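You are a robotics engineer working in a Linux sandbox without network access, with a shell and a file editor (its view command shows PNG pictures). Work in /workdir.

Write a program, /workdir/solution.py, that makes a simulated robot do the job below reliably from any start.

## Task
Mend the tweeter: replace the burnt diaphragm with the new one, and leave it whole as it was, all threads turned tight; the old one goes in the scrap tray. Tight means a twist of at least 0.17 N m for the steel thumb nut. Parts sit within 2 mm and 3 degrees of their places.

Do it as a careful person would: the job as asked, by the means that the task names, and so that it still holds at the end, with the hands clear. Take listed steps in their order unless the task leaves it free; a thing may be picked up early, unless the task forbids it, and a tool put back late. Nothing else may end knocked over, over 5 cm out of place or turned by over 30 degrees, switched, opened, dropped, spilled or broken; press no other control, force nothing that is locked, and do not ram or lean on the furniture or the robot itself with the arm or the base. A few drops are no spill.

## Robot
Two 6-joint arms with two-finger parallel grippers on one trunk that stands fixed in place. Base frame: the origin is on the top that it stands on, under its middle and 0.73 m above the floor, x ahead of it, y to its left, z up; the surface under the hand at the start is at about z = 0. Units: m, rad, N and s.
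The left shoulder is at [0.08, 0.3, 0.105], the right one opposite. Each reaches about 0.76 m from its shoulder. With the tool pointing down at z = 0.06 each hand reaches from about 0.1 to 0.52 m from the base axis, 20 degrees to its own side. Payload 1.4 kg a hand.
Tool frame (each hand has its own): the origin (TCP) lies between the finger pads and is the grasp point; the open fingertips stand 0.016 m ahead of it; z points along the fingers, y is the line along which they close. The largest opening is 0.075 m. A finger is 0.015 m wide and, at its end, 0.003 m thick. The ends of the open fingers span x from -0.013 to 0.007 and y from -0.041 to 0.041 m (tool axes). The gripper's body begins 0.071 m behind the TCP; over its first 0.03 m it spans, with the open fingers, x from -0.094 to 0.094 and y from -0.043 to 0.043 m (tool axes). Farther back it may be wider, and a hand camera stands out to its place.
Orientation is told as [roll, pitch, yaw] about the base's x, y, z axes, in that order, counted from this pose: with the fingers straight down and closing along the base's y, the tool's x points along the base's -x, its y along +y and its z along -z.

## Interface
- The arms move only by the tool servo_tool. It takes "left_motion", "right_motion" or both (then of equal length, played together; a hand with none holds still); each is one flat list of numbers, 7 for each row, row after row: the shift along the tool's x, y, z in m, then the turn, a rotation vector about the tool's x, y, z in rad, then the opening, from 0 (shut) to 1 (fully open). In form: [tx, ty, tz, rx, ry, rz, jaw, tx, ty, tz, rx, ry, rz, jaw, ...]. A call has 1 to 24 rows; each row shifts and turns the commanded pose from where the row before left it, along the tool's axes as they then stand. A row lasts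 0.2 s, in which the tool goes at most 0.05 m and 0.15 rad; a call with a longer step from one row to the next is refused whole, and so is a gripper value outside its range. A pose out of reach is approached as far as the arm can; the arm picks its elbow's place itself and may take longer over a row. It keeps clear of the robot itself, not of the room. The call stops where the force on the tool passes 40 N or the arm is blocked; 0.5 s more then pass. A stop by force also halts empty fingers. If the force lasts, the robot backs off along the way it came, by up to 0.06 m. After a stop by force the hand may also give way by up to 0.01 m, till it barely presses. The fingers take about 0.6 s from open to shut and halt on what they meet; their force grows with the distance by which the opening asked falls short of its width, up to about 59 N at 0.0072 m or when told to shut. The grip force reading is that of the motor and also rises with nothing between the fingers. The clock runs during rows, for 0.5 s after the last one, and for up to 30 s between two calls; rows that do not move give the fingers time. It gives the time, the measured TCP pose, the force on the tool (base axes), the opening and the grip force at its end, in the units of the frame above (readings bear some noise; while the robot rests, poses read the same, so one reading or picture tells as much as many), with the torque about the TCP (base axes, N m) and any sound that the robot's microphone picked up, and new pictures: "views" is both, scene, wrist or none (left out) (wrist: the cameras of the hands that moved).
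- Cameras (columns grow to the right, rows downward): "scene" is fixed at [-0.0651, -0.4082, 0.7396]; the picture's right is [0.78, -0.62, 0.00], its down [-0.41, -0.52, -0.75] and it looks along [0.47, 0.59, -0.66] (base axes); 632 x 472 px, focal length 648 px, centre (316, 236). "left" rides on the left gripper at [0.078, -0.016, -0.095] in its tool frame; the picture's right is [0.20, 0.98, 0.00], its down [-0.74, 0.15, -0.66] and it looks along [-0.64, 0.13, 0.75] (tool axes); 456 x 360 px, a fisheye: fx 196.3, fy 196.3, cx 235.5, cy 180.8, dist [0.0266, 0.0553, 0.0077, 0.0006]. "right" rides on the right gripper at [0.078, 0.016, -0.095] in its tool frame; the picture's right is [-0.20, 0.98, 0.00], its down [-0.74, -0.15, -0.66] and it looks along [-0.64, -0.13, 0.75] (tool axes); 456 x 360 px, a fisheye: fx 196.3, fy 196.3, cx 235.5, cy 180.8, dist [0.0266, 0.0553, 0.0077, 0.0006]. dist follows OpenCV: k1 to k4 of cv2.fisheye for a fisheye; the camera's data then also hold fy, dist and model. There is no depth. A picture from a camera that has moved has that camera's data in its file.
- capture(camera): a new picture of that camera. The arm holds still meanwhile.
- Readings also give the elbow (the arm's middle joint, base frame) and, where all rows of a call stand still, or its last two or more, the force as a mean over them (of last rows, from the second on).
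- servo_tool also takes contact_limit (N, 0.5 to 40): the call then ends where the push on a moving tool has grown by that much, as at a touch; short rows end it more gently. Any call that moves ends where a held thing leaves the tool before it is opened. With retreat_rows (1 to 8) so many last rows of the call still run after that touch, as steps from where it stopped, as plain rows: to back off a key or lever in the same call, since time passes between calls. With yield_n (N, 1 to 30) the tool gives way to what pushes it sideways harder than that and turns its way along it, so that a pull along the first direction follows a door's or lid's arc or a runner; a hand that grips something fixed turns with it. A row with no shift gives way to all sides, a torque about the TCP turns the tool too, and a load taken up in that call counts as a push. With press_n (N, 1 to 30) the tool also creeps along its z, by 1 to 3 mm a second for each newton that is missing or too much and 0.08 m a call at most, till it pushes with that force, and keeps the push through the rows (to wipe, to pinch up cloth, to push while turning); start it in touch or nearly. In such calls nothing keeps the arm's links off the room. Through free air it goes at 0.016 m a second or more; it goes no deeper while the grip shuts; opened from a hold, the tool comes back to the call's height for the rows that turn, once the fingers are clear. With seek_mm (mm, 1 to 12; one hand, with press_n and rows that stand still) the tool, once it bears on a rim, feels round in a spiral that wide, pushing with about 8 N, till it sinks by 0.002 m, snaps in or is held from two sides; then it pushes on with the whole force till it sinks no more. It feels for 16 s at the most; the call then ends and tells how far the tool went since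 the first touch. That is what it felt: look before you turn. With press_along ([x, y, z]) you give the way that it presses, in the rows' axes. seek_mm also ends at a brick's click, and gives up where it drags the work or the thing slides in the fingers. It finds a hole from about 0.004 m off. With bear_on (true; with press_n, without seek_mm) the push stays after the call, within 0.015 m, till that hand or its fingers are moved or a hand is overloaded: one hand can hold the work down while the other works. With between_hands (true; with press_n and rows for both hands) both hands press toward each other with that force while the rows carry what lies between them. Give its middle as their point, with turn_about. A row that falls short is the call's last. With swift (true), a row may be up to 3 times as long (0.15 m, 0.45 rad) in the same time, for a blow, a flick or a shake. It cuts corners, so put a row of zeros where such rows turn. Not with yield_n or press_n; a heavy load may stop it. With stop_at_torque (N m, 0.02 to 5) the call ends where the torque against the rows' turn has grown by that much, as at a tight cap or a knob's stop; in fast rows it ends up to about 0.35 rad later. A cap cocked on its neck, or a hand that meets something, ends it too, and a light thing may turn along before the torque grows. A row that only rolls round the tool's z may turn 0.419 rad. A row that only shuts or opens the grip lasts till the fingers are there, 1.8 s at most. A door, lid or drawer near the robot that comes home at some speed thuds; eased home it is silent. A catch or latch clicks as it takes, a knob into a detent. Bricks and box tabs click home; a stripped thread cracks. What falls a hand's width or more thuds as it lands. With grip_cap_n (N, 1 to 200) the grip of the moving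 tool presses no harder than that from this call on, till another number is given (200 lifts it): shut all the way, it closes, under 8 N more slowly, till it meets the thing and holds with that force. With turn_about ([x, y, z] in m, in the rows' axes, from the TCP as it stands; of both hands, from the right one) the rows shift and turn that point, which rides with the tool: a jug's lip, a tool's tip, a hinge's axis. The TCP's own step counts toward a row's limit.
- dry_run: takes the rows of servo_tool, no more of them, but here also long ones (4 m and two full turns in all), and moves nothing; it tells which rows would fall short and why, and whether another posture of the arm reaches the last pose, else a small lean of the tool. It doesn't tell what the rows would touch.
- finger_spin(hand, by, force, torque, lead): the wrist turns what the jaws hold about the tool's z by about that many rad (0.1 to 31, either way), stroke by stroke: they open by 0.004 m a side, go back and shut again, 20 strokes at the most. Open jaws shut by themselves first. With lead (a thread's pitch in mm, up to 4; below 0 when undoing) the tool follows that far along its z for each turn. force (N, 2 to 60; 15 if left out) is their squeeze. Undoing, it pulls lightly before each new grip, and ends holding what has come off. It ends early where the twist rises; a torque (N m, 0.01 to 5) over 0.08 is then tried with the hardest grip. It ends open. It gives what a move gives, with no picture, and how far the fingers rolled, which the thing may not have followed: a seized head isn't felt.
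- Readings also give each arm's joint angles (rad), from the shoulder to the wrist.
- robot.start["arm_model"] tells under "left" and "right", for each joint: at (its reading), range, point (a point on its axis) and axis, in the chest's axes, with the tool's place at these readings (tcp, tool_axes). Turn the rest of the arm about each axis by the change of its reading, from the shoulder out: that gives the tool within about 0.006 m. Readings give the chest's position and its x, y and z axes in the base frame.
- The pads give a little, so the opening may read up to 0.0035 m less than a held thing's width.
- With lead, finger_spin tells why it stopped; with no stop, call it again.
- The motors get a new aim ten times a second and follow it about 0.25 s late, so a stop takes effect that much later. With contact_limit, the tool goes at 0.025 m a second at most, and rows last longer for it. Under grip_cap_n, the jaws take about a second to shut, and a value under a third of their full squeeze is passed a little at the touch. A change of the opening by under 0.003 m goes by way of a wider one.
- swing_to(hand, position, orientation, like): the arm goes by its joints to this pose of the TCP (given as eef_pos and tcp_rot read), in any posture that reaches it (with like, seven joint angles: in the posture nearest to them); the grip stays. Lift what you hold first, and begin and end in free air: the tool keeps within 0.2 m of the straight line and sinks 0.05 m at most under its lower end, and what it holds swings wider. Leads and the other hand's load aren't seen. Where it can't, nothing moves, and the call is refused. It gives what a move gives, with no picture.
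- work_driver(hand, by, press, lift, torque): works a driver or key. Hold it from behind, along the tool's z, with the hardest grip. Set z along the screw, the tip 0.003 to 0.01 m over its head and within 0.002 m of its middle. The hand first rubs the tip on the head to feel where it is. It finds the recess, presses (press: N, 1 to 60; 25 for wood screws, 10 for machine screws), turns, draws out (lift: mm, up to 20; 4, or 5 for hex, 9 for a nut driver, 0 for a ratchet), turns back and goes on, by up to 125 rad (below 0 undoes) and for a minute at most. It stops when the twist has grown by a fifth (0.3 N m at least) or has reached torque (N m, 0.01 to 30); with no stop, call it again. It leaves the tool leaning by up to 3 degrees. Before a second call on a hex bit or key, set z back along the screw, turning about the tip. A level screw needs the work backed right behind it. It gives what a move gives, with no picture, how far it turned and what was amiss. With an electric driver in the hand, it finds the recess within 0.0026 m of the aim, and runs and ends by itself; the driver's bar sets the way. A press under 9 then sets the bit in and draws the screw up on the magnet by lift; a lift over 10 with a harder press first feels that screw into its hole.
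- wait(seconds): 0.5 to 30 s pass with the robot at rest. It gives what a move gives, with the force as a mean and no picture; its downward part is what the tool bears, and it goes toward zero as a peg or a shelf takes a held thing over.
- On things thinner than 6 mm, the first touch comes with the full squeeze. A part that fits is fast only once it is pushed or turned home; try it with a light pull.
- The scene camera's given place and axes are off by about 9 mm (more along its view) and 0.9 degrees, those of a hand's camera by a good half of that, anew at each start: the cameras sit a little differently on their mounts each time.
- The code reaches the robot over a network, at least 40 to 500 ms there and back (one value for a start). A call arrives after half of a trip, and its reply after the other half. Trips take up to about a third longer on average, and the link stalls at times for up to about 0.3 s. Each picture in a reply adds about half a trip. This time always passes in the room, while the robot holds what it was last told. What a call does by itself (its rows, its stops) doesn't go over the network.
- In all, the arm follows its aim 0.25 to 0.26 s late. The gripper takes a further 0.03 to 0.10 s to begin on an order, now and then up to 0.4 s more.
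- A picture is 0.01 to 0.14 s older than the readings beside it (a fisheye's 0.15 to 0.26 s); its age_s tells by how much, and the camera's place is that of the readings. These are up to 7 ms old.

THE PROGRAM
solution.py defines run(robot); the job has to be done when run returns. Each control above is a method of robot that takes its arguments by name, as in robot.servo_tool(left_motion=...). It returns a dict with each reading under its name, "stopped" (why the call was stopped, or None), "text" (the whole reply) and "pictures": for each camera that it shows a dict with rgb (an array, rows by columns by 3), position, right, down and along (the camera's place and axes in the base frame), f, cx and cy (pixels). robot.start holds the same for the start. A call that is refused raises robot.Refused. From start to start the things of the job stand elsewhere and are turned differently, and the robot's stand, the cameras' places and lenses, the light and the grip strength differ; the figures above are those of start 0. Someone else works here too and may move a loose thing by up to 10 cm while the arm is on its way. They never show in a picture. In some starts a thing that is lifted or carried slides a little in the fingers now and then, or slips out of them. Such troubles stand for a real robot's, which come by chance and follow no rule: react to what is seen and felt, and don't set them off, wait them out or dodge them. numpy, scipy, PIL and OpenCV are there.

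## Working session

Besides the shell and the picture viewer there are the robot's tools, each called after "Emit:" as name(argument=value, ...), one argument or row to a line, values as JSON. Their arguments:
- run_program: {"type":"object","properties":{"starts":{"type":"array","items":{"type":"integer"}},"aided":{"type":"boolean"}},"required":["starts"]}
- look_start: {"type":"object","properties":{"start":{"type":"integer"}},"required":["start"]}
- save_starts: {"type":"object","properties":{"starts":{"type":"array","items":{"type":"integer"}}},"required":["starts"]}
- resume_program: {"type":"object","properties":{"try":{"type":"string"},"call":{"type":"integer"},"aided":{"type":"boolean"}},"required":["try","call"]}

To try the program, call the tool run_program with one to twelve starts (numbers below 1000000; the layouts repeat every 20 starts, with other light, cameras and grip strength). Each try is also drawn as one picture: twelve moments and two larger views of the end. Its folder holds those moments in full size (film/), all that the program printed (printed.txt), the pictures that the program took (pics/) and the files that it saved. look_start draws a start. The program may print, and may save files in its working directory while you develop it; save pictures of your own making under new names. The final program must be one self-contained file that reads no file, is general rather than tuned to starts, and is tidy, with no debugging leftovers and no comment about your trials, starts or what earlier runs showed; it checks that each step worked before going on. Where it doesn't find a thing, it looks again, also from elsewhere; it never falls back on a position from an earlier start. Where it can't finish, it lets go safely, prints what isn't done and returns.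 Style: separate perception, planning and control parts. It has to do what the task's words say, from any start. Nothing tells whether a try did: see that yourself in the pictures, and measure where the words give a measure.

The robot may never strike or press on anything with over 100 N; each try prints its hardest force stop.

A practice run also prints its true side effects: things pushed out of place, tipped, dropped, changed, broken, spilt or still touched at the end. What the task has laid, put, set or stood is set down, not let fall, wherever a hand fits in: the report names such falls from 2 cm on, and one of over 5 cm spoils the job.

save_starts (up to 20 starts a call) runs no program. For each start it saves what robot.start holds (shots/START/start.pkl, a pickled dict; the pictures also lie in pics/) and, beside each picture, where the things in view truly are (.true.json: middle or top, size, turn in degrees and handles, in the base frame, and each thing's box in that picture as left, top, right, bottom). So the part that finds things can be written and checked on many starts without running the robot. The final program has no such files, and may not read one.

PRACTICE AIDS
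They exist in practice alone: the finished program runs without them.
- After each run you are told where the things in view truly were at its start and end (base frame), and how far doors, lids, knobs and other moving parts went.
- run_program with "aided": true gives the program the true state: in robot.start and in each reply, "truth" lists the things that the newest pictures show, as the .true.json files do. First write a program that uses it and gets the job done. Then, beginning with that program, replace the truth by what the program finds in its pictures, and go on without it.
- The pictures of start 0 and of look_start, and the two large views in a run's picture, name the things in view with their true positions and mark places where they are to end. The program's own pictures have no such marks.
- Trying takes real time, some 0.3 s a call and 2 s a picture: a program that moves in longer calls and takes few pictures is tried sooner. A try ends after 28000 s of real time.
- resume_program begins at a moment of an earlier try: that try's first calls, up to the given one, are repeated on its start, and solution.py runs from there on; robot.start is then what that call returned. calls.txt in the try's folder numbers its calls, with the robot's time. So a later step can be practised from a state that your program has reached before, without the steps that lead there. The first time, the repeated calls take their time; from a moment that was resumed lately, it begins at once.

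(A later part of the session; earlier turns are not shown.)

Emit:
run_program(
  starts=[60,61,62,63,64,65,66,67,68,69,70,71],
  aided=true,
)

```text
start 60: the program ran to its end; ended at 512 s after 187 calls; force stops 2, the hardest at 40 N; side effects: none; picture: runs/015_start60/film.png
truly, at the start (base frame, m): new diaphragm middle [0.337, 0.199, 0.02], turned 57.0 degrees; rear cover middle [0.367, 0.065, 0.069], turned -90.0 degrees; steel thumb nut middle [0.41, 0.065, 0.089], turned -90.0 degrees; steel thumb nut middle [0.346, 0.102, 0.089], turned -90.0 degrees; steel thumb nut middle [0.346, 0.028, 0.089], turned -90.0 degrees; scrap tray top [0.387, -0.145, 0.015], turned -90.0 degrees; scrap tray middle [0.387, -0.145, 0.023], turned -90.0 degrees; horn tweeter magnet middle [0.367, 0.065, 0.049], turned -90.0 degrees; repair board middle [0.357, 0.065, 0.006], turned -90.0 degrees; tweeter leaflet middle [0.643, 0.049, 0.133], turned -91.0 degrees; flight case left latch middle [0.488, -0.617, -0.015], turned to 0.0 degrees (shut 0.0, open 70.0); cable reeler crank middle [0.306, 0.68, 0.312], turned to 0.0 degrees (shut 0.0, open 360.0)
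truly, at the end (base frame, m): new diaphragm middle [0.337, 0.199, 0.02], turned 58.0 degrees; rear cover middle [0.366, 0.065, 0.069], turned -90.0 degrees; steel thumb nut middle [0.396, 0.03, 0.089], turned -44.0 degrees; steel thumb nut middle [0.259, 0.019, 0.024], turned 110.0 degrees; steel thumb nut middle [0.329, 0.057, 0.089], turned 21.0 degrees; scrap tray top [0.387, -0.145, 0.015], turned -90.0 degrees; horn tweeter magnet middle [0.366, 0.065, 0.049], turned -90.0 degrees; repair board middle [0.357, 0.065, 0.006], turned -90.0 degrees; tweeter leaflet middle [0.643, 0.049, 0.133], turned -91.0 degrees; scrap tray middle [0.387, -0.145, 0.023], turned -90.0 degrees; flight case left latch middle [0.488, -0.617, -0.015], turned to 0.0 degrees (shut 0.0, open 70.0)
truly, parts that move: flight case left latch turns from 0 (shut) to 70 (open) degrees: 0 at the start, 0 to 0 on the way, 0 at the end; cable reeler crank turns from 0 (shut) to 360 (open) degrees: 0 at the start, 0 to 1.1 on the way, 1 at the end; tape drawer slides from 0 (shut) to 380 (open) mm: 0 at the start, 0 to 0 on the way, 0 at the end
thumb nut: it slipped from the fingers
thumb nut: it slipped from the fingers
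thumb nut: the fingers did not meet it
thumb nut: the fingers did not meet it
thumb nut: the fingers did not meet it
thumb nut: it slipped from the fingers
thumb nut: the thumb nut is not where it was
thumb nut: the arm was stopped on its way
thumb nut: the arm was stopped on its way
thumb nut: its place is out of reach
thumb nut: its place is out of reach
thumb nut: its place is out of reach
thumb nut: the thumb nut is not where it was

start 61: the program ran to its end; ended at 390 s after 140 calls; force stops 1, the hardest at 40 N; side effects: none; picture: runs/015_start61/film.png
truly, at the start (base frame, m): new diaphragm middle [0.389, 0.327, 0.02], turned 105.0 degrees; rear cover middle [0.367, 0.065, 0.069], turned -90.0 degrees; steel thumb nut middle [0.41, 0.065, 0.089], turned -90.0 degrees; steel thumb nut middle [0.346, 0.102, 0.089], turned -90.0 degrees; steel thumb nut middle [0.346, 0.028, 0.089], turned -90.0 degrees; scrap tray top [0.387, -0.145, 0.015], turned -90.0 degrees; scrap tray middle [0.387, -0.145, 0.023], turned -90.0 degrees; horn tweeter magnet middle [0.367, 0.065, 0.049], turned -90.0 degrees; repair board middle [0.357, 0.065, 0.006], turned -90.0 degrees; tweeter leaflet middle [0.65, 0.06, 0.133], turned -93.0 degrees; flight case left latch middle [0.488, -0.617, -0.015], turned to 0.0 degrees (shut 0.0, open 70.0); cable reeler crank middle [0.306, 0.68, 0.312], turned to 0.0 degrees (shut 0.0, open 360.0)
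truly, at the end (base frame, m): new diaphragm middle [0.389, 0.327, 0.02], turned 105.0 degrees; rear cover middle [0.367, 0.065, 0.069], turned -90.0 degrees; steel thumb nut middle [0.472, 0.289, 0.024], turned -172.0 degrees; steel thumb nut middle [0.286, 0.147, 0.024], turned 179.0 degrees; steel thumb nut middle [0.332, 0.024, 0.089], turned 58.0 degrees; scrap tray top [0.387, -0.145, 0.015], turned -90.0 degrees; horn tweeter magnet middle [0.367, 0.065, 0.049], turned -90.0 degrees; repair board middle [0.357, 0.065, 0.006], turned -90.0 degrees; scrap tray middle [0.387, -0.145, 0.023], turned -90.0 degrees; flight case left latch middle [0.488, -0.617, -0.015], turned to 0.0 degrees (shut 0.0, open 70.0); tweeter leaflet middle [0.65, 0.06, 0.133], turned -93.0 degrees
truly, parts that move: flight case left latch turns from 0 (shut) to 70 (open) degrees: 0 at the start, 0 to 0 on the way, 0 at the end; cable reeler crank turns from 0 (shut) to 360 (open) degrees: 0 at the start, 0 to 0 on the way, 0 at the end
thumb nut: it slipped from the fingers
thumb nut: it slipped from the fingers
thumb nut: it slipped from the fingers
thumb nut: the thumb nut does not rest as it seemed to
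thumb nut: the arm was stopped on its way
thumb nut: its place is out of reach
thumb nut: the thumb nut is not where it was
thumb nut: its place is out of reach
thumb nut: its place is out of reach
thumb nut: its place is out of reach

start 62: the program ran to its end; ended at 437 s after 181 calls; force stops 1, the hardest at 40 N; side effects: none; picture: runs/015_start62/film.png
truly, at the start (base frame, m): new diaphragm middle [0.379, 0.266, 0.02], turned -56.0 degrees; rear cover middle [0.367, 0.065, 0.069], turned -90.0 degrees; steel thumb nut middle [0.41, 0.065, 0.089], turned -90.0 degrees; steel thumb nut middle [0.346, 0.102, 0.089], turned -90.0 degrees; steel thumb nut middle [0.346, 0.028, 0.089], turned -90.0 degrees; scrap tray top [0.387, -0.145, 0.015], turned -90.0 degrees; scrap tray middle [0.387, -0.145, 0.023], turned -90.0 degrees; horn tweeter magnet middle [0.367, 0.065, 0.049], turned -90.0 degrees; repair board middle [0.357, 0.065, 0.006], turned -90.0 degrees; tweeter leaflet middle [0.636, 0.164, 0.133], turned -91.0 degrees; flight case left latch middle [0.488, -0.617, -0.015], turned to 0.0 degrees (shut 0.0, open 70.0); cable reeler crank middle [0.306, 0.68, 0.312], turned to 0.0 degrees (shut 0.0, open 360.0)
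truly, at the end (base frame, m): new diaphragm middle [0.379, 0.266, 0.02], turned -56.0 degrees; rear cover middle [0.367, 0.065, 0.069], turned -90.0 degrees; steel thumb nut middle [0.471, 0.184, 0.024], turned 147.0 degrees; steel thumb nut middle [0.332, 0.102, 0.089], turned -26.0 degrees; steel thumb nut middle [0.346, 0.028, 0.089], turned -90.0 degrees; scrap tray top [0.387, -0.145, 0.015], turned -90.0 degrees; horn tweeter magnet middle [0.367, 0.065, 0.049], turned -90.0 degrees; repair board middle [0.357, 0.065, 0.006], turned -90.0 degrees; scrap tray middle [0.387, -0.145, 0.023], turned -90.0 degrees; tweeter leaflet middle [0.645, 0.16, 0.133], turned -93.0 degrees; flight case left latch middle [0.488, -0.617, -0.015], turned to 0.0 degrees (shut 0.0, open 70.0)
truly, parts that move: flight case left latch turns from 0 (shut) to 70 (open) degrees: 0 at the start, 0 to 0 on the way, 0 at the end; cable reeler crank turns from 0 (shut) to 360 (open) degrees: 0 at the start, 0 to 0 on the way, 0 at the end; cable reeler supply drum turns from 0 (shut) to 360 (open) degrees: 0 at the start, 0 to 0 on the way, 0 at the end; tape drawer slides from 0 (shut) to 380 (open) mm: 0 at the start, 0 to 0 on the way, 0 at the end
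thumb nut: it slipped from the fingers
thumb nut: its place is out of reach
thumb nut: the thumb nut is not where it was
thumb nut: the thumb nut is not where it was
thumb nut: it slipped from the fingers
thumb nut: the arm was stopped on its way
thumb nut: the arm was stopped on its way
thumb nut: the thumb nut is not where it was
thumb nut: the thumb nut does not rest as it seemed to
thumb nut: its place is out of reach
thumb nut: the thumb nut is not where it was
thumb nut: the thumb nut is not where it was

start 63: the program ran to its end; ended at 515 s after 169 calls; force stops 0; side effects: none; picture: runs/015_start63/film.png
truly, at the start (base frame, m): new diaphragm middle [0.323, 0.304, 0.02], turned -152.0 degrees; rear cover middle [0.367, 0.065, 0.069], turned -90.0 degrees; steel thumb nut middle [0.41, 0.065, 0.089], turned -90.0 degrees; steel thumb nut middle [0.346, 0.102, 0.089], turned -90.0 degrees; steel thumb nut middle [0.346, 0.028, 0.089], turned -90.0 degrees; scrap tray top [0.387, -0.145, 0.015], turned -90.0 degrees; scrap tray middle [0.387, -0.145, 0.023], turned -90.0 degrees; horn tweeter magnet middle [0.367, 0.065, 0.049], turned -90.0 degrees; repair board middle [0.357, 0.065, 0.006], turned -90.0 degrees; flight case left latch middle [0.488, -0.617, -0.015], turned to 0.0 degrees (shut 0.0, open 70.0); tweeter leaflet middle [0.65, 0.032, 0.133], turned -86.0 degrees; cable reeler crank middle [0.306, 0.68, 0.312], turned to 0.0 degrees (shut 0.0, open 360.0)
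truly, at the end (base frame, m): new diaphragm middle [0.323, 0.304, 0.02], turned -151.0 degrees; rear cover middle [0.367, 0.065, 0.069], turned -90.0 degrees; steel thumb nut middle [0.264, 0.181, 0.024], turned -76.0 degrees; steel thumb nut middle [0.284, 0.045, 0.024], turned 163.0 degrees; steel thumb nut middle [0.284, 0.083, 0.022], turned -142.0 degrees; scrap tray top [0.387, -0.145, 0.015], turned -90.0 degrees; horn tweeter magnet middle [0.367, 0.065, 0.049], turned -90.0 degrees; repair board middle [0.357, 0.065, 0.006], turned -90.0 degrees; scrap tray middle [0.387, -0.145, 0.023], turned -90.0 degrees; flight case left latch middle [0.488, -0.617, -0.015], turned to 0.0 degrees (shut 0.0, open 70.0); tweeter leaflet middle [0.65, 0.032, 0.133], turned -86.0 degrees
truly, parts that move: flight case left latch turns from 0 (shut) to 70 (open) degrees: 0 at the start, 0 to 0 on the way, 0 at the end; cable reeler crank turns from 0 (shut) to 360 (open) degrees: 0 at the start, 0 to 0 on the way, 0 at the end
thumb nut: it slipped from the fingers
thumb nut: the thumb nut is not where it was
thumb nut: its place is out of reach
thumb nut: its place is out of reach
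thumb nut: it slipped from the fingers
thumb nut: its place is out of reach
thumb nut: it slipped from the fingers
thumb nut: the thumb nut does not rest as it seemed to
thumb nut: its place is out of reach
thumb nut: its place is out of reach
thumb nut: the thumb nut does not rest as it seemed to
thumb nut: the thumb nut is not where it was
thumb nut: its place is out of reach
thumb nut: its place is out of reach

start 64: the program ran to its end; ended at 669 s after 275 calls; force stops 0; side effects: none; picture: runs/015_start64/film.png
truly, at the start (base frame, m): new diaphragm middle [0.289, 0.307, 0.02], turned 58.0 degrees; rear cover middle [0.367, 0.065, 0.069], turned -90.0 degrees; steel thumb nut middle [0.41, 0.065, 0.089], turned -90.0 degrees; steel thumb nut middle [0.346, 0.102, 0.089], turned -90.0 degrees; steel thumb nut middle [0.346, 0.028, 0.089], turned -90.0 degrees; scrap tray top [0.387, -0.145, 0.015], turned -90.0 degrees; scrap tray middle [0.387, -0.145, 0.023], turned -90.0 degrees; horn tweeter magnet middle [0.367, 0.065, 0.049], turned -90.0 degrees; repair board middle [0.357, 0.065, 0.006], turned -90.0 degrees; tweeter leaflet middle [0.648, 0.067, 0.133], turned -88.0 degrees; flight case left latch middle [0.488, -0.617, -0.015], turned to 0.0 degrees (shut 0.0, open 70.0)
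truly, at the end (base frame, m): new diaphragm middle [0.289, 0.307, 0.02], turned 58.0 degrees; yellow damper cap middle [0.29, 0.203, 0.017], turned -105.0 degrees; rear cover middle [0.407, 0.219, 0.033], turned -105.0 degrees; steel thumb nut middle [0.297, -0.03, 0.024], turned 169.0 degrees; steel thumb nut middle [0.265, 0.132, 0.024], turned -122.0 degrees; steel thumb nut middle [0.256, 0.02, 0.024], turned -160.0 degrees; burnt diaphragm middle [0.367, 0.065, 0.056], turned -90.0 degrees; scrap tray top [0.387, -0.145, 0.015], turned -90.0 degrees; horn tweeter magnet middle [0.367, 0.065, 0.049], turned -90.0 degrees; repair board middle [0.357, 0.065, 0.006], turned -90.0 degrees; scrap tray middle [0.387, -0.145, 0.023], turned -90.0 degrees; tweeter leaflet middle [0.648, 0.067, 0.133], turned -88.0 degrees; flight case left latch middle [0.488, -0.617, -0.015], turned to 0.0 degrees (shut 0.0, open 70.0)
truly, parts that move: flight case left latch turns from 0 (shut) to 70 (open) degrees: 0 at the start, 0 to 0 on the way, 0 at the end; cable reeler crank turns from 0 (shut) to 360 (open) degrees: 0 at the start, 0 to 0 on the way, 0 at the end
rear cover: it slipped from the fingers
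damper cap: it slipped from the fingers
burnt diaphragm: it slipped from the fingers
burnt diaphragm: the burnt diaphragm is not in sight
burnt diaphragm: the burnt diaphragm is not in sight
burnt diaphragm: the burnt diaphragm is not in sight
burnt diaphragm: the burnt diaphragm is not in sight
burnt diaphragm: the burnt diaphragm is not in sight
burnt diaphragm: the burnt diaphragm is not in sight
burnt diaphragm: the burnt diaphragm is not in sight

start 65: the program ran to its end; ended at 647 s after 268 calls; force stops 0; side effects: none; picture: runs/015_start65/film.png
truly, at the start (base frame, m): new diaphragm middle [0.444, 0.229, 0.02], turned -90.0 degrees; rear cover middle [0.367, 0.065, 0.069], turned -90.0 degrees; steel thumb nut middle [0.41, 0.065, 0.089], turned -90.0 degrees; steel thumb nut middle [0.346, 0.102, 0.089], turned -90.0 degrees; steel thumb nut middle [0.346, 0.028, 0.089], turned -90.0 degrees; scrap tray top [0.387, -0.145, 0.015], turned -90.0 degrees; scrap tray middle [0.387, -0.145, 0.023], turned -90.0 degrees; horn tweeter magnet middle [0.367, 0.065, 0.049], turned -90.0 degrees; repair board middle [0.357, 0.065, 0.006], turned -90.0 degrees; tweeter leaflet middle [0.653, 0.088, 0.133], turned -94.0 degrees; flight case left latch middle [0.488, -0.617, -0.015], turned to 0.0 degrees (shut 0.0, open 70.0); cable reeler crank middle [0.306, 0.68, 0.312], turned to 0.0 degrees (shut 0.0, open 360.0)
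truly, at the end (base frame, m): new diaphragm middle [0.444, 0.229, 0.02], turned -90.0 degrees; yellow damper cap middle [0.381, 0.322, 0.017], turned -90.0 degrees; rear cover middle [0.309, 0.23, 0.033], turned -107.0 degrees; steel thumb nut middle [0.296, -0.03, 0.024], turned -43.0 degrees; steel thumb nut middle [0.266, 0.132, 0.024], turned 149.0 degrees; steel thumb nut middle [0.256, 0.019, 0.024], turned -81.0 degrees; burnt diaphragm middle [0.367, 0.065, 0.056], turned -92.0 degrees; scrap tray top [0.387, -0.145, 0.015], turned -90.0 degrees; horn tweeter magnet middle [0.367, 0.065, 0.049], turned -90.0 degrees; repair board middle [0.357, 0.065, 0.006], turned -90.0 degrees; scrap tray middle [0.387, -0.145, 0.023], turned -90.0 degrees; tweeter leaflet middle [0.653, 0.088, 0.133], turned -94.0 degrees; flight case left latch middle [0.488, -0.617, -0.015], turned to 0.0 degrees (shut 0.0, open 70.0)
truly, parts that move: flight case left latch turns from 0 (shut) to 70 (open) degrees: 0 at the start, 0 to 0 on the way, 0 at the end; cable reeler crank turns from 0 (shut) to 360 (open) degrees: 0 at the start, 0 to 0 on the way, 0 at the end
rear cover: it slipped from the fingers
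damper cap: it slipped from the fingers
burnt diaphragm: it slipped from the fingers
burnt diaphragm: the burnt diaphragm is not in sight
burnt diaphragm: the burnt diaphragm is not in sight
burnt diaphragm: the burnt diaphragm is not in sight
burnt diaphragm: the burnt diaphragm is not in sight
burnt diaphragm: the burnt diaphragm is not in sight
burnt diaphragm: the burnt diaphragm is not in sight
burnt diaphragm: the burnt diaphragm is not in sight

start 66: the program ran to its end; ended at 547 s after 252 calls; force stops 0; side effects: none; picture: runs/015_start66/film.png
truly, at the start (base frame, m): new diaphragm middle [0.341, 0.202, 0.02], turned -81.0 degrees; rear cover middle [0.367, 0.065, 0.069], turned -90.0 degrees; steel thumb nut middle [0.41, 0.065, 0.089], turned -90.0 degrees; steel thumb nut middle [0.346, 0.102, 0.089], turned -90.0 degrees; steel thumb nut middle [0.346, 0.028, 0.089], turned -90.0 degrees; scrap tray top [0.387, -0.145, 0.015], turned -90.0 degrees; scrap tray middle [0.387, -0.145, 0.023], turned -90.0 degrees; horn tweeter magnet middle [0.367, 0.065, 0.049], turned -90.0 degrees; repair board middle [0.357, 0.065, 0.006], turned -90.0 degrees; tweeter leaflet middle [0.649, 0.128, 0.133], turned -89.0 degrees; flight case left latch middle [0.488, -0.617, -0.015], turned to 0.0 degrees (shut 0.0, open 70.0); cable reeler crank middle [0.306, 0.68, 0.312], turned to 0.0 degrees (shut 0.0, open 360.0)
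truly, at the end (base frame, m): new diaphragm middle [0.341, 0.202, 0.02], turned -80.0 degrees; yellow damper cap middle [0.453, 0.177, 0.017], turned -84.0 degrees; rear cover middle [0.438, 0.294, 0.033], turned -90.0 degrees; steel thumb nut middle [0.297, -0.03, 0.024], turned -178.0 degrees; steel thumb nut middle [0.267, 0.129, 0.024], turned -173.0 degrees; steel thumb nut middle [0.257, 0.019, 0.024], turned -48.0 degrees; burnt diaphragm middle [0.366, 0.065, 0.056], turned -90.0 degrees; scrap tray top [0.387, -0.145, 0.015], turned -90.0 degrees; horn tweeter magnet middle [0.367, 0.065, 0.049], turned -90.0 degrees; repair board middle [0.357, 0.065, 0.006], turned -90.0 degrees; scrap tray middle [0.387, -0.145, 0.023], turned -90.0 degrees; tweeter leaflet middle [0.649, 0.128, 0.133], turned -89.0 degrees; flight case left latch middle [0.488, -0.617, -0.015], turned to 0.0 degrees (shut 0.0, open 70.0)
truly, parts that move: flight case left latch turns from 0 (shut) to 70 (open) degrees: 0 at the start, 0 to 0 on the way, 0 at the end; cable reeler crank turns from 0 (shut) to 360 (open) degrees: 0 at the start, 0 to 0 on the way, 0 at the end
damper cap: it slipped from the fingers
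burnt diaphragm: it slipped from the fingers
burnt diaphragm: the burnt diaphragm is not in sight
burnt diaphragm: the burnt diaphragm is not in sight
burnt diaphragm: the burnt diaphragm is not in sight
burnt diaphragm: the burnt diaphragm is not in sight
burnt diaphragm: the burnt diaphragm is not in sight
burnt diaphragm: the burnt diaphragm is not in sight
burnt diaphragm: the burnt diaphragm is not in sight

start 67: the program ran to its end; ended at 538 s after 236 calls; force stops 0; side effects: none; picture: runs/015_start67/film.png
truly, at the start (base frame, m): new diaphragm middle [0.444, 0.231, 0.02], turned 12.0 degrees; rear cover middle [0.367, 0.065, 0.069], turned -90.0 degrees; steel thumb nut middle [0.41, 0.065, 0.089], turned -90.0 degrees; steel thumb nut middle [0.346, 0.102, 0.089], turned -90.0 degrees; steel thumb nut middle [0.346, 0.028, 0.089], turned -90.0 degrees; scrap tray top [0.387, -0.145, 0.015], turned -90.0 degrees; scrap tray middle [0.387, -0.145, 0.023], turned -90.0 degrees; horn tweeter magnet middle [0.367, 0.065, 0.049], turned -90.0 degrees; repair board middle [0.357, 0.065, 0.006], turned -90.0 degrees; flight case left latch middle [0.488, -0.617, -0.015], turned to 0.0 degrees (shut 0.0, open 70.0); tweeter leaflet middle [0.641, 0.0, 0.133], turned -88.0 degrees
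truly, at the end (base frame, m): new diaphragm middle [0.444, 0.231, 0.02], turned 12.0 degrees; yellow damper cap middle [0.243, -0.059, 0.017], turned -150.0 degrees; rear cover middle [0.317, 0.279, 0.033], turned -105.0 degrees; steel thumb nut middle [0.267, 0.129, 0.024], turned -163.0 degrees; steel thumb nut middle [0.256, 0.02, 0.024], turned 104.0 degrees; steel thumb nut middle [0.327, 0.177, 0.024], turned 33.0 degrees; burnt diaphragm middle [0.367, 0.065, 0.056], turned -90.0 degrees; scrap tray top [0.387, -0.145, 0.015], turned -90.0 degrees; horn tweeter magnet middle [0.367, 0.065, 0.049], turned -90.0 degrees; repair board middle [0.357, 0.065, 0.006], turned -90.0 degrees; scrap tray middle [0.387, -0.145, 0.023], turned -90.0 degrees; tweeter leaflet middle [0.641, 0.0, 0.133], turned -88.0 degrees; flight case left latch middle [0.488, -0.617, -0.015], turned to 0.0 degrees (shut 0.0, open 70.0)
truly, parts that move: flight case left latch turns from 0 (shut) to 70 (open) degrees: 0 at the start, 0 to 0 on the way, 0 at the end; cable reeler crank turns from 0 (shut) to 360 (open) degrees: 0 at the start, 0 to 0 on the way, 0 at the end
burnt diaphragm: it slipped from the fingers
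burnt diaphragm: the burnt diaphragm is not in sight
burnt diaphragm: the burnt diaphragm is not in sight
burnt diaphragm: the burnt diaphragm is not in sight
burnt diaphragm: the burnt diaphragm is not in sight
burnt diaphragm: the burnt diaphragm is not in sight
burnt diaphragm: the burnt diaphragm is not in sight
burnt diaphragm: the burnt diaphragm is not in sight

start 68: the program ran to its end; ended at 603 s after 236 calls; force stops 2, the hardest at 40 N; side effects: repair board is still touched; picture: runs/015_start68/film.png
truly, at the start (base frame, m): new diaphragm middle [0.282, 0.272, 0.02], turned 47.0 degrees; rear cover middle [0.367, 0.065, 0.069], turned -90.0 degrees; steel thumb nut middle [0.41, 0.065, 0.089], turned -90.0 degrees; steel thumb nut middle [0.346, 0.102, 0.089], turned -90.0 degrees; steel thumb nut middle [0.346, 0.028, 0.089], turned -90.0 degrees; scrap tray top [0.387, -0.145, 0.015], turned -90.0 degrees; scrap tray middle [0.387, -0.145, 0.023], turned -90.0 degrees; horn tweeter magnet middle [0.367, 0.065, 0.049], turned -90.0 degrees; repair board middle [0.357, 0.065, 0.006], turned -90.0 degrees; tweeter leaflet middle [0.641, 0.103, 0.133], turned -92.0 degrees; flight case left latch middle [0.488, -0.617, -0.015], turned to 0.0 degrees (shut 0.0, open 70.0); cable reeler crank middle [0.306, 0.68, 0.312], turned to 0.0 degrees (shut 0.0, open 360.0)
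truly, at the end (base frame, m): new diaphragm middle [0.335, 0.163, 0.034], turned 60.0 degrees; yellow damper cap middle [0.241, 0.115, 0.017], turned -150.0 degrees; rear cover middle [0.408, 0.221, 0.033], turned -105.0 degrees; steel thumb nut middle [0.297, -0.031, 0.024], turned -61.0 degrees; steel thumb nut middle [0.257, 0.019, 0.024], turned 105.0 degrees; steel thumb nut middle [0.305, 0.169, 0.024], turned -27.0 degrees; burnt diaphragm middle [0.39, -0.146, 0.024], turned -120.0 degrees; scrap tray top [0.387, -0.145, 0.015], turned -90.0 degrees; horn tweeter magnet middle [0.367, 0.065, 0.049], turned -90.0 degrees; repair board middle [0.357, 0.065, 0.006], turned -90.0 degrees; tweeter leaflet middle [0.641, 0.103, 0.133], turned -92.0 degrees; scrap tray middle [0.387, -0.145, 0.023], turned -90.0 degrees; flight case left latch middle [0.488, -0.617, -0.015], turned to 0.0 degrees (shut 0.0, open 70.0)
truly, parts that move: flight case left latch turns from 0 (shut) to 70 (open) degrees: 0 at the start, 0 to 0 on the way, 0 at the end; cable reeler crank turns from 0 (shut) to 360 (open) degrees: 0 at the start, 0 to 0 on the way, 0 at the end
new diaphragm: it slipped from the fingers
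new diaphragm: the new diaphragm is not where it was
new diaphragm: the new diaphragm is not where it was
new diaphragm: the arm was stopped on its way
new diaphragm: the arm was stopped on its way
new diaphragm: the new diaphragm is not where it was
new diaphragm: the new diaphragm is not where it was
new diaphragm: the new diaphragm is not where it was

start 69: the program ran to its end; ended at 576 s after 238 calls; force stops 0; side effects: none; picture: runs/015_start69/film.png
truly, at the start (base frame, m): new diaphragm middle [0.33, 0.186, 0.02], turned 95.0 degrees; rear cover middle [0.367, 0.065, 0.069], turned -90.0 degrees; steel thumb nut middle [0.41, 0.065, 0.089], turned -90.0 degrees; steel thumb nut middle [0.346, 0.102, 0.089], turned -90.0 degrees; steel thumb nut middle [0.346, 0.028, 0.089], turned -90.0 degrees; scrap tray top [0.387, -0.145, 0.015], turned -90.0 degrees; scrap tray middle [0.387, -0.145, 0.023], turned -90.0 degrees; horn tweeter magnet middle [0.367, 0.065, 0.049], turned -90.0 degrees; repair board middle [0.357, 0.065, 0.006], turned -90.0 degrees; flight case left latch middle [0.488, -0.617, -0.015], turned to 0.0 degrees (shut 0.0, open 70.0); tweeter leaflet middle [0.653, 0.0, 0.133], turned -92.0 degrees; cable reeler crank middle [0.306, 0.68, 0.312], turned to 0.0 degrees (shut 0.0, open 360.0)
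truly, at the end (base frame, m): new diaphragm middle [0.303, 0.148, 0.02], turned -28.0 degrees; yellow damper cap middle [0.241, -0.086, 0.017], turned -150.0 degrees; rear cover middle [0.44, 0.258, 0.033], turned -90.0 degrees; steel thumb nut middle [0.293, -0.029, 0.024], turned -148.0 degrees; steel thumb nut middle [0.252, 0.019, 0.024], turned 27.0 degrees; steel thumb nut middle [0.253, 0.112, 0.024], turned -165.0 degrees; burnt diaphragm middle [0.387, -0.148, 0.024], turned -121.0 degrees; scrap tray top [0.387, -0.145, 0.015], turned -90.0 degrees; horn tweeter magnet middle [0.367, 0.064, 0.049], turned -90.0 degrees; repair board middle [0.357, 0.065, 0.006], turned -90.0 degrees; scrap tray middle [0.387, -0.145, 0.023], turned -90.0 degrees; tweeter leaflet middle [0.653, 0.0, 0.133], turned -92.0 degrees; flight case left latch middle [0.488, -0.617, -0.015], turned to 0.0 degrees (shut 0.0, open 70.0)
truly, parts that move: flight case left latch turns from 0 (shut) to 70 (open) degrees: 0 at the start, 0 to 0 on the way, 0 at the end; cable reeler crank turns from 0 (shut) to 360 (open) degrees: 0 at the start, 0 to 0 on the way, 0 at the end
new diaphragm: it slipped from the fingers
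new diaphragm: the new diaphragm is not where it was
new diaphragm: the new diaphragm does not rest as it seemed to
new diaphragm: it slipped from the fingers
new diaphragm: the new diaphragm is not where it was
new diaphragm: the new diaphragm is not where it was
new diaphragm: the new diaphragm is not where it was
new diaphragm: the new diaphragm is not where it was

start 70: the program ran to its end; ended at 710 s after 298 calls; force stops 0; side effects: none; picture: runs/015_start70/film.png
truly, at the start (base frame, m): new diaphragm middle [0.432, 0.174, 0.02], turned 45.0 degrees; rear cover middle [0.367, 0.065, 0.069], turned -90.0 degrees; steel thumb nut middle [0.41, 0.065, 0.089], turned -90.0 degrees; steel thumb nut middle [0.346, 0.102, 0.089], turned -90.0 degrees; steel thumb nut middle [0.346, 0.028, 0.089], turned -90.0 degrees; scrap tray top [0.36, -0.068, 0.015], turned -173.0 degrees; horn tweeter magnet middle [0.367, 0.065, 0.049], turned -90.0 degrees; scrap tray middle [0.36, -0.068, 0.023], turned -173.0 degrees; repair board middle [0.357, 0.065, 0.006], turned -90.0 degrees; tweeter leaflet middle [0.638, 0.132, 0.133], turned -91.0 degrees; flight case left latch middle [0.488, -0.617, -0.015], turned to 0.0 degrees (shut 0.0, open 70.0)
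truly, at the end (base frame, m): new diaphragm middle [0.366, 0.064, 0.056], turned 60.0 degrees; yellow damper cap middle [0.28, 0.16, 0.033], turned 169.0 degrees; rear cover middle [0.338, 0.27, 0.033], turned -90.0 degrees; steel thumb nut middle [0.258, 0.02, 0.024], turned 121.0 degrees; steel thumb nut middle [0.305, 0.168, 0.024], turned 158.0 degrees; steel thumb nut middle [0.246, 0.088, 0.024], turned -96.0 degrees; burnt diaphragm middle [0.359, -0.069, 0.024], turned -165.0 degrees; scrap tray top [0.36, -0.068, 0.015], turned -173.0 degrees; horn tweeter magnet middle [0.367, 0.065, 0.049], turned -90.0 degrees; repair board middle [0.357, 0.065, 0.006], turned -90.0 degrees; scrap tray middle [0.36, -0.068, 0.023], turned -173.0 degrees; tweeter leaflet middle [0.638, 0.132, 0.133], turned -91.0 degrees; flight case left latch middle [0.488, -0.617, -0.015], turned to 0.0 degrees (shut 0.0, open 70.0)
truly, parts that move: flight case left latch turns from 0 (shut) to 70 (open) degrees: 0 at the start, 0 to 0 on the way, 0 at the end; cable reeler crank turns from 0 (shut) to 360 (open) degrees: 0 at the start, 0 to 0 on the way, 0 at the end
damper cap: it slipped from the fingers
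damper cap: the damper cap is not in sight
damper cap: the damper cap is not in sight
damper cap: the damper cap is not in sight
damper cap: the damper cap is not in sight
damper cap: the damper cap is not in sight
damper cap: the damper cap is not in sight
damper cap: the damper cap is not in sight

start 71: the program ran to its end; ended at 1019 s after 600 calls; force stops 0; side effects: hd cover is still touched; picture: runs/015_start71/film.png
truly, at the start (base frame, m): new diaphragm middle [0.359, 0.278, 0.02], turned 99.0 degrees; rear cover middle [0.367, 0.065, 0.069], turned -90.0 degrees; steel thumb nut middle [0.41, 0.065, 0.089], turned -90.0 degrees; steel thumb nut middle [0.346, 0.102, 0.089], turned -90.0 degrees; steel thumb nut middle [0.346, 0.028, 0.089], turned -90.0 degrees; scrap tray top [0.372, -0.068, 0.015], turned 2.0 degrees; horn tweeter magnet middle [0.367, 0.065, 0.049], turned -90.0 degrees; scrap tray middle [0.372, -0.068, 0.023], turned 2.0 degrees; repair board middle [0.357, 0.065, 0.006], turned -90.0 degrees; tweeter leaflet middle [0.641, 0.075, 0.133], turned -90.0 degrees; flight case left latch middle [0.488, -0.617, -0.015], turned to 0.0 degrees (shut 0.0, open 70.0); cable reeler crank middle [0.306, 0.68, 0.312], turned to 0.0 degrees (shut 0.0, open 360.0)
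truly, at the end (base frame, m): rear cover middle [0.367, 0.065, 0.078], turned -90.0 degrees; steel thumb nut middle [0.258, 0.018, 0.024], turned -175.0 degrees; steel thumb nut middle [0.309, 0.16, 0.024], turned -158.0 degrees; steel thumb nut middle [0.428, 0.169, 0.024], turned -160.0 degrees; burnt diaphragm middle [0.37, -0.068, 0.024], turned 165.0 degrees; scrap tray top [0.372, -0.068, 0.015], turned 2.0 degrees; horn tweeter magnet middle [0.367, 0.065, 0.049], turned -90.0 degrees; repair board middle [0.357, 0.065, 0.006], turned -90.0 degrees; scrap tray middle [0.372, -0.068, 0.023], turned 2.0 degrees; tweeter leaflet middle [0.641, 0.075, 0.133], turned -90.0 degrees; flight case left latch middle [0.488, -0.617, -0.015], turned to 0.0 degrees (shut 0.0, open 70.0)
truly, parts that move: flight case left latch turns from 0 (shut) to 70 (open) degrees: 0 at the start, 0 to 0 on the way, 0 at the end; cable reeler crank turns from 0 (shut) to 360 (open) degrees: 0 at the start, 0 to 0 on the way, 0 at the end
rear cover: it slipped from the fingers
rear cover: it slipped from the fingers
rear cover: it does not go down into its seat
rear cover: it does not go down into its seat
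rear cover: it does not go down into its seat
rear cover: it does not go down into its seat
rear cover: it does not go down into its seat
rear cover: it does not go down into its seat
```

```bash
cd /workdir; grep "DROP" runs/015_start*/sum.txt | sed 's/runs.015_start//;s/.sum.txt//' | cut -c1-100; for s in 60; do echo; sed -n '/DROP/,$p' runs/015_start$s/sum.txt | grep -v "WEAK\|NONE.*z76 yaw-90$" | sed 's/ 0\/0+0\/0//;s/thumb nut//' | cut -c1-125 | head -75; done
```

```text
60:@46 DROP thumb nut from d28 z116 to 31 -36 z89 tilt 90
60:@71 DROP thumb nut from d40 z116 to -22 37 z94 tilt 0
60:@155 DROP thumb nut from d7 z109 to 30 -35 z89 tilt 90
61:@46 DROP thumb nut from d34 z117 to 53 120 z24 tilt 180
61:@87 DROP thumb nut from d71 z118 to -81 82 z24 tilt 180
61:@115 DROP thumb nut from d63 z107 to -35 -41 z89 tilt 0
62:@50 DROP thumb nut from d43 z122 to 103 30 z23 tilt 90
62:@123 DROP thumb nut from d64 z118 to -35 37 z89 tilt 0
63:@46 DROP thumb nut from d50 z118 to -71 173 z23 tilt 90
63:@113 DROP thumb nut from d88 z117 to -83 -20 z24 tilt 0
63:@143 DROP thumb nut from d17 z111 to -83 -20 z24 tilt 0
64:@122 DROP rear cover from d79 z111 to -6 -3 z85 tilt 0
64:@159 DROP damper cap from d49 z109 to 0 -1 z65 tilt 0
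64:@195 DROP burnt diaphragm from d5 z104 to 0 0 z56 tilt 0
65:@120 DROP rear cover from d1 z113 to -1 0 z72 tilt 4
65:@155 DROP damper cap from d56 z108 to 0 0 z65 tilt 0
65:@188 DROP burnt diaphragm from d29 z106 to 0 0 z56 tilt 0
66:@138 DROP damper cap from d86 z111 to 11 18 z65 tilt 27
66:@172 DROP burnt diaphragm from d49 z105 to -1 0 z56 tilt 0
67:@156 DROP burnt diaphragm from d26 z104 to 0 0 z56 tilt 0
68:@174 DROP new diaphragm from d57 z112 to -32 98 z34 tilt 34
69:@177 DROP new diaphragm from d39 z118 to -26 73 z37 tilt 47
69:@217 DROP new diaphragm from d42 z117 to -22 74 z37 tilt 47
70:@204 DROP damper cap from d25 z115 to -87 95 z33 tilt 141
71:@237 DROP rear cover from d33 z114 to -26 78 z59 tilt 33
71:@269 DROP rear cover from d55 z116 to -2 125 z53 tilt 24

@46 DROP  from d28 z116 to 31 -36 z89 tilt 90
!! #46 RECOVER it slipped from the fingers e[-3.6 29.6 39.4] z73 TILT90 yaw-44
#48 search  False 415 46 23 axis 0.00 0.00 1.00 e[-3.3 29.6 -65.6] z73 TILT90 yaw-44
#50 search  True 460 -21 23 axis 0.00 0.00 1.00 e[40.8 -37.8 -65.6] z73 TILT90 yaw-44
== #50 t136 take_out  at 460 -21 11
== #50 t136 take_out  at 365 89 76
#69 off g29.0 e[-0.1 1.0 -0.6] z96
@71 DROP  from d40 z116 to -22 37 z94 tilt 0
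!! #71 RECOVER it slipped from the fingers e[-3.1 -5.1 34.6] z81 yaw-55
#73 search  True 365 89 93 axis 0.00 0.00 1.00 e[0.6 0.3 -0.8] z81 yaw-55
== #73 t217 take_out  at 365 89 81
#82 STOP stopped in row 17 (left hand): the held thing left the tool; the commanded pose is now the measured one
!! #82 RECOVER the fingers did not meet it e[0.6 0.3 -0.8] z81 yaw-61
#85 search  True 365 89 93 axis 0.00 0.00 1.00 e[0.6 0.3 -0.8] z81 yaw-61
== #85 t239 take_out  at 365 89 81
#95 STOP stopped in row 19 (left hand): the held thing left the tool; the commanded pose is now the measured one
!! #95 RECOVER the fingers did not meet it e[0.6 0.3 -0.8] z81 yaw-54
#98 search  True 365 89 93 axis 0.00 0.00 1.00 e[0.6 0.3 -0.8] z81 yaw-54
== #98 t259 take_out  at 365 89 81
#107 STOP stopped in row 18 (left hand): the held thing left the tool; the commanded pose is now the measured one
!! #107 RECOVER the fingers did not meet it e[0.6 0.3 -0.8] z81 yaw-54
#110 search  True 365 89 93 axis 0.00 0.00 1.00 e[0.6 0.3 -0.8] z81 yaw-54
== #110 t282 take_out  at 365 89 81
#123 off g32.1 e[0.8 0.4 -0.7] z96
#126 held 0/0+0/1 NONE e[-4.0 -1.0 -0.4] z29
#127 press -2.3 -0.6 0.0 e[-2.7 -0.8 -1.6] z12
#130 loc nut d[3.9 1.0] e[0.2 0.2 -0.6] z11
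== #130 t318 take_out  at 366 15 76
#153 off g38.3 e[-1.0 1.3 -1.5] z96
@155 DROP  from d7 z109 to 30 -35 z89 tilt 90
!! #155 RECOVER it slipped from the fingers e[30.5 9.0 32.2] z71 TILT90
#157 search  True 436 473 12 axis 0.90 0.43 0.00 e[90.1 428.5 -76.7] z71 TILT90
== #157 t411 take_out  at 424 468 12
#159 loc nut NONE e[90.1 428.7 -76.7] z71 TILT90
!! #159 RECOVER the  is not where it was e[90.1 428.7 -76.7] z71 TILT90
#162 search  False 436 473 12 axis 0.90 0.43 0.00 e[90.1 428.8 -76.7] z71 TILT90
#164 search  True 421 466 12 axis -0.78 0.63 0.00 e[75.7 421.9 -76.7] z71 TILT90
== #164 t434 take_out  at 431 458 12
#165 STOP stopped in row 10 (left hand): the force on the tool passed its limit at 40 N (the readings are from after the stop
!! #165 RECOVER the arm was stopped on its way e[75.7 421.9 -76.7] z71 TILT90
#168 search  True 187 500 12 axis 0.90 0.43 0.00 e[-158.1 457.8 -76.7] z71 TILT90
== #168 t445 take_out  at 176 494 12
#169 STOP stopped in row 14 (left hand): the force on the tool passed its limit at 40 N (the readings are from after the stop
!! #169 RECOVER the arm was stopped on its way e[-158.1 457.8 -76.7] z71 TILT90
#172 search  True 252 -330 12 axis -0.90 0.43 0.00 e[-31.4 -334.3 -11.7] z11
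== #172 t459 take_out  at 264 -335 12
!! #172 RECOVER its place is out of reach e[-31.4 -334.3 -11.7] z11
#174 search  False 252 -330 12 axis -0.90 0.43 0.00 e[-31.4 -334.3 -11.7] z11
#176 search  False 252 -330 12 axis -0.90 0.43 0.00 e[-31.4 -334.3 -11.7] z11
#178 search  True 389 -335 12 axis 1.00 0.00 0.00 e[104.9 -340.9 -11.7] z11
== #178 t478 take_out  at 376 -335 12
!! #178 RECOVER its place is out of reach e[104.9 -340.9 -11.7] z11
#181 search  True 258 -334 12 axis 0.78 0.63 0.00 e[-26.1 -338.7 -11.7] z11
== #181 t490 take_out  at 248 -342 12
!! #181 RECOVER its place is out of reach e[-26.1 -338.7 -11.7] z11
#184 search  True 508 -28 23 axis 0.08 -1.00 0.00 e[90.1 -46.3 -65.7] z73 TILT90 yaw-44
== #184 t500 take_out  at 507 -16 23
#186 loc nut NONE e[90.0 -46.1 -65.7] z73 TILT90 yaw-44
!! #186 RECOVER the  is not where it was e[90.0 -46.1 -65.7] z73 TILT90 yaw-44
CRASH File "prog_used.py", line 1810, in run | File "prog_used.py", line 1805, in run | File "prog_used.py", line 1792, in at
END #187 t512 cpu94
```

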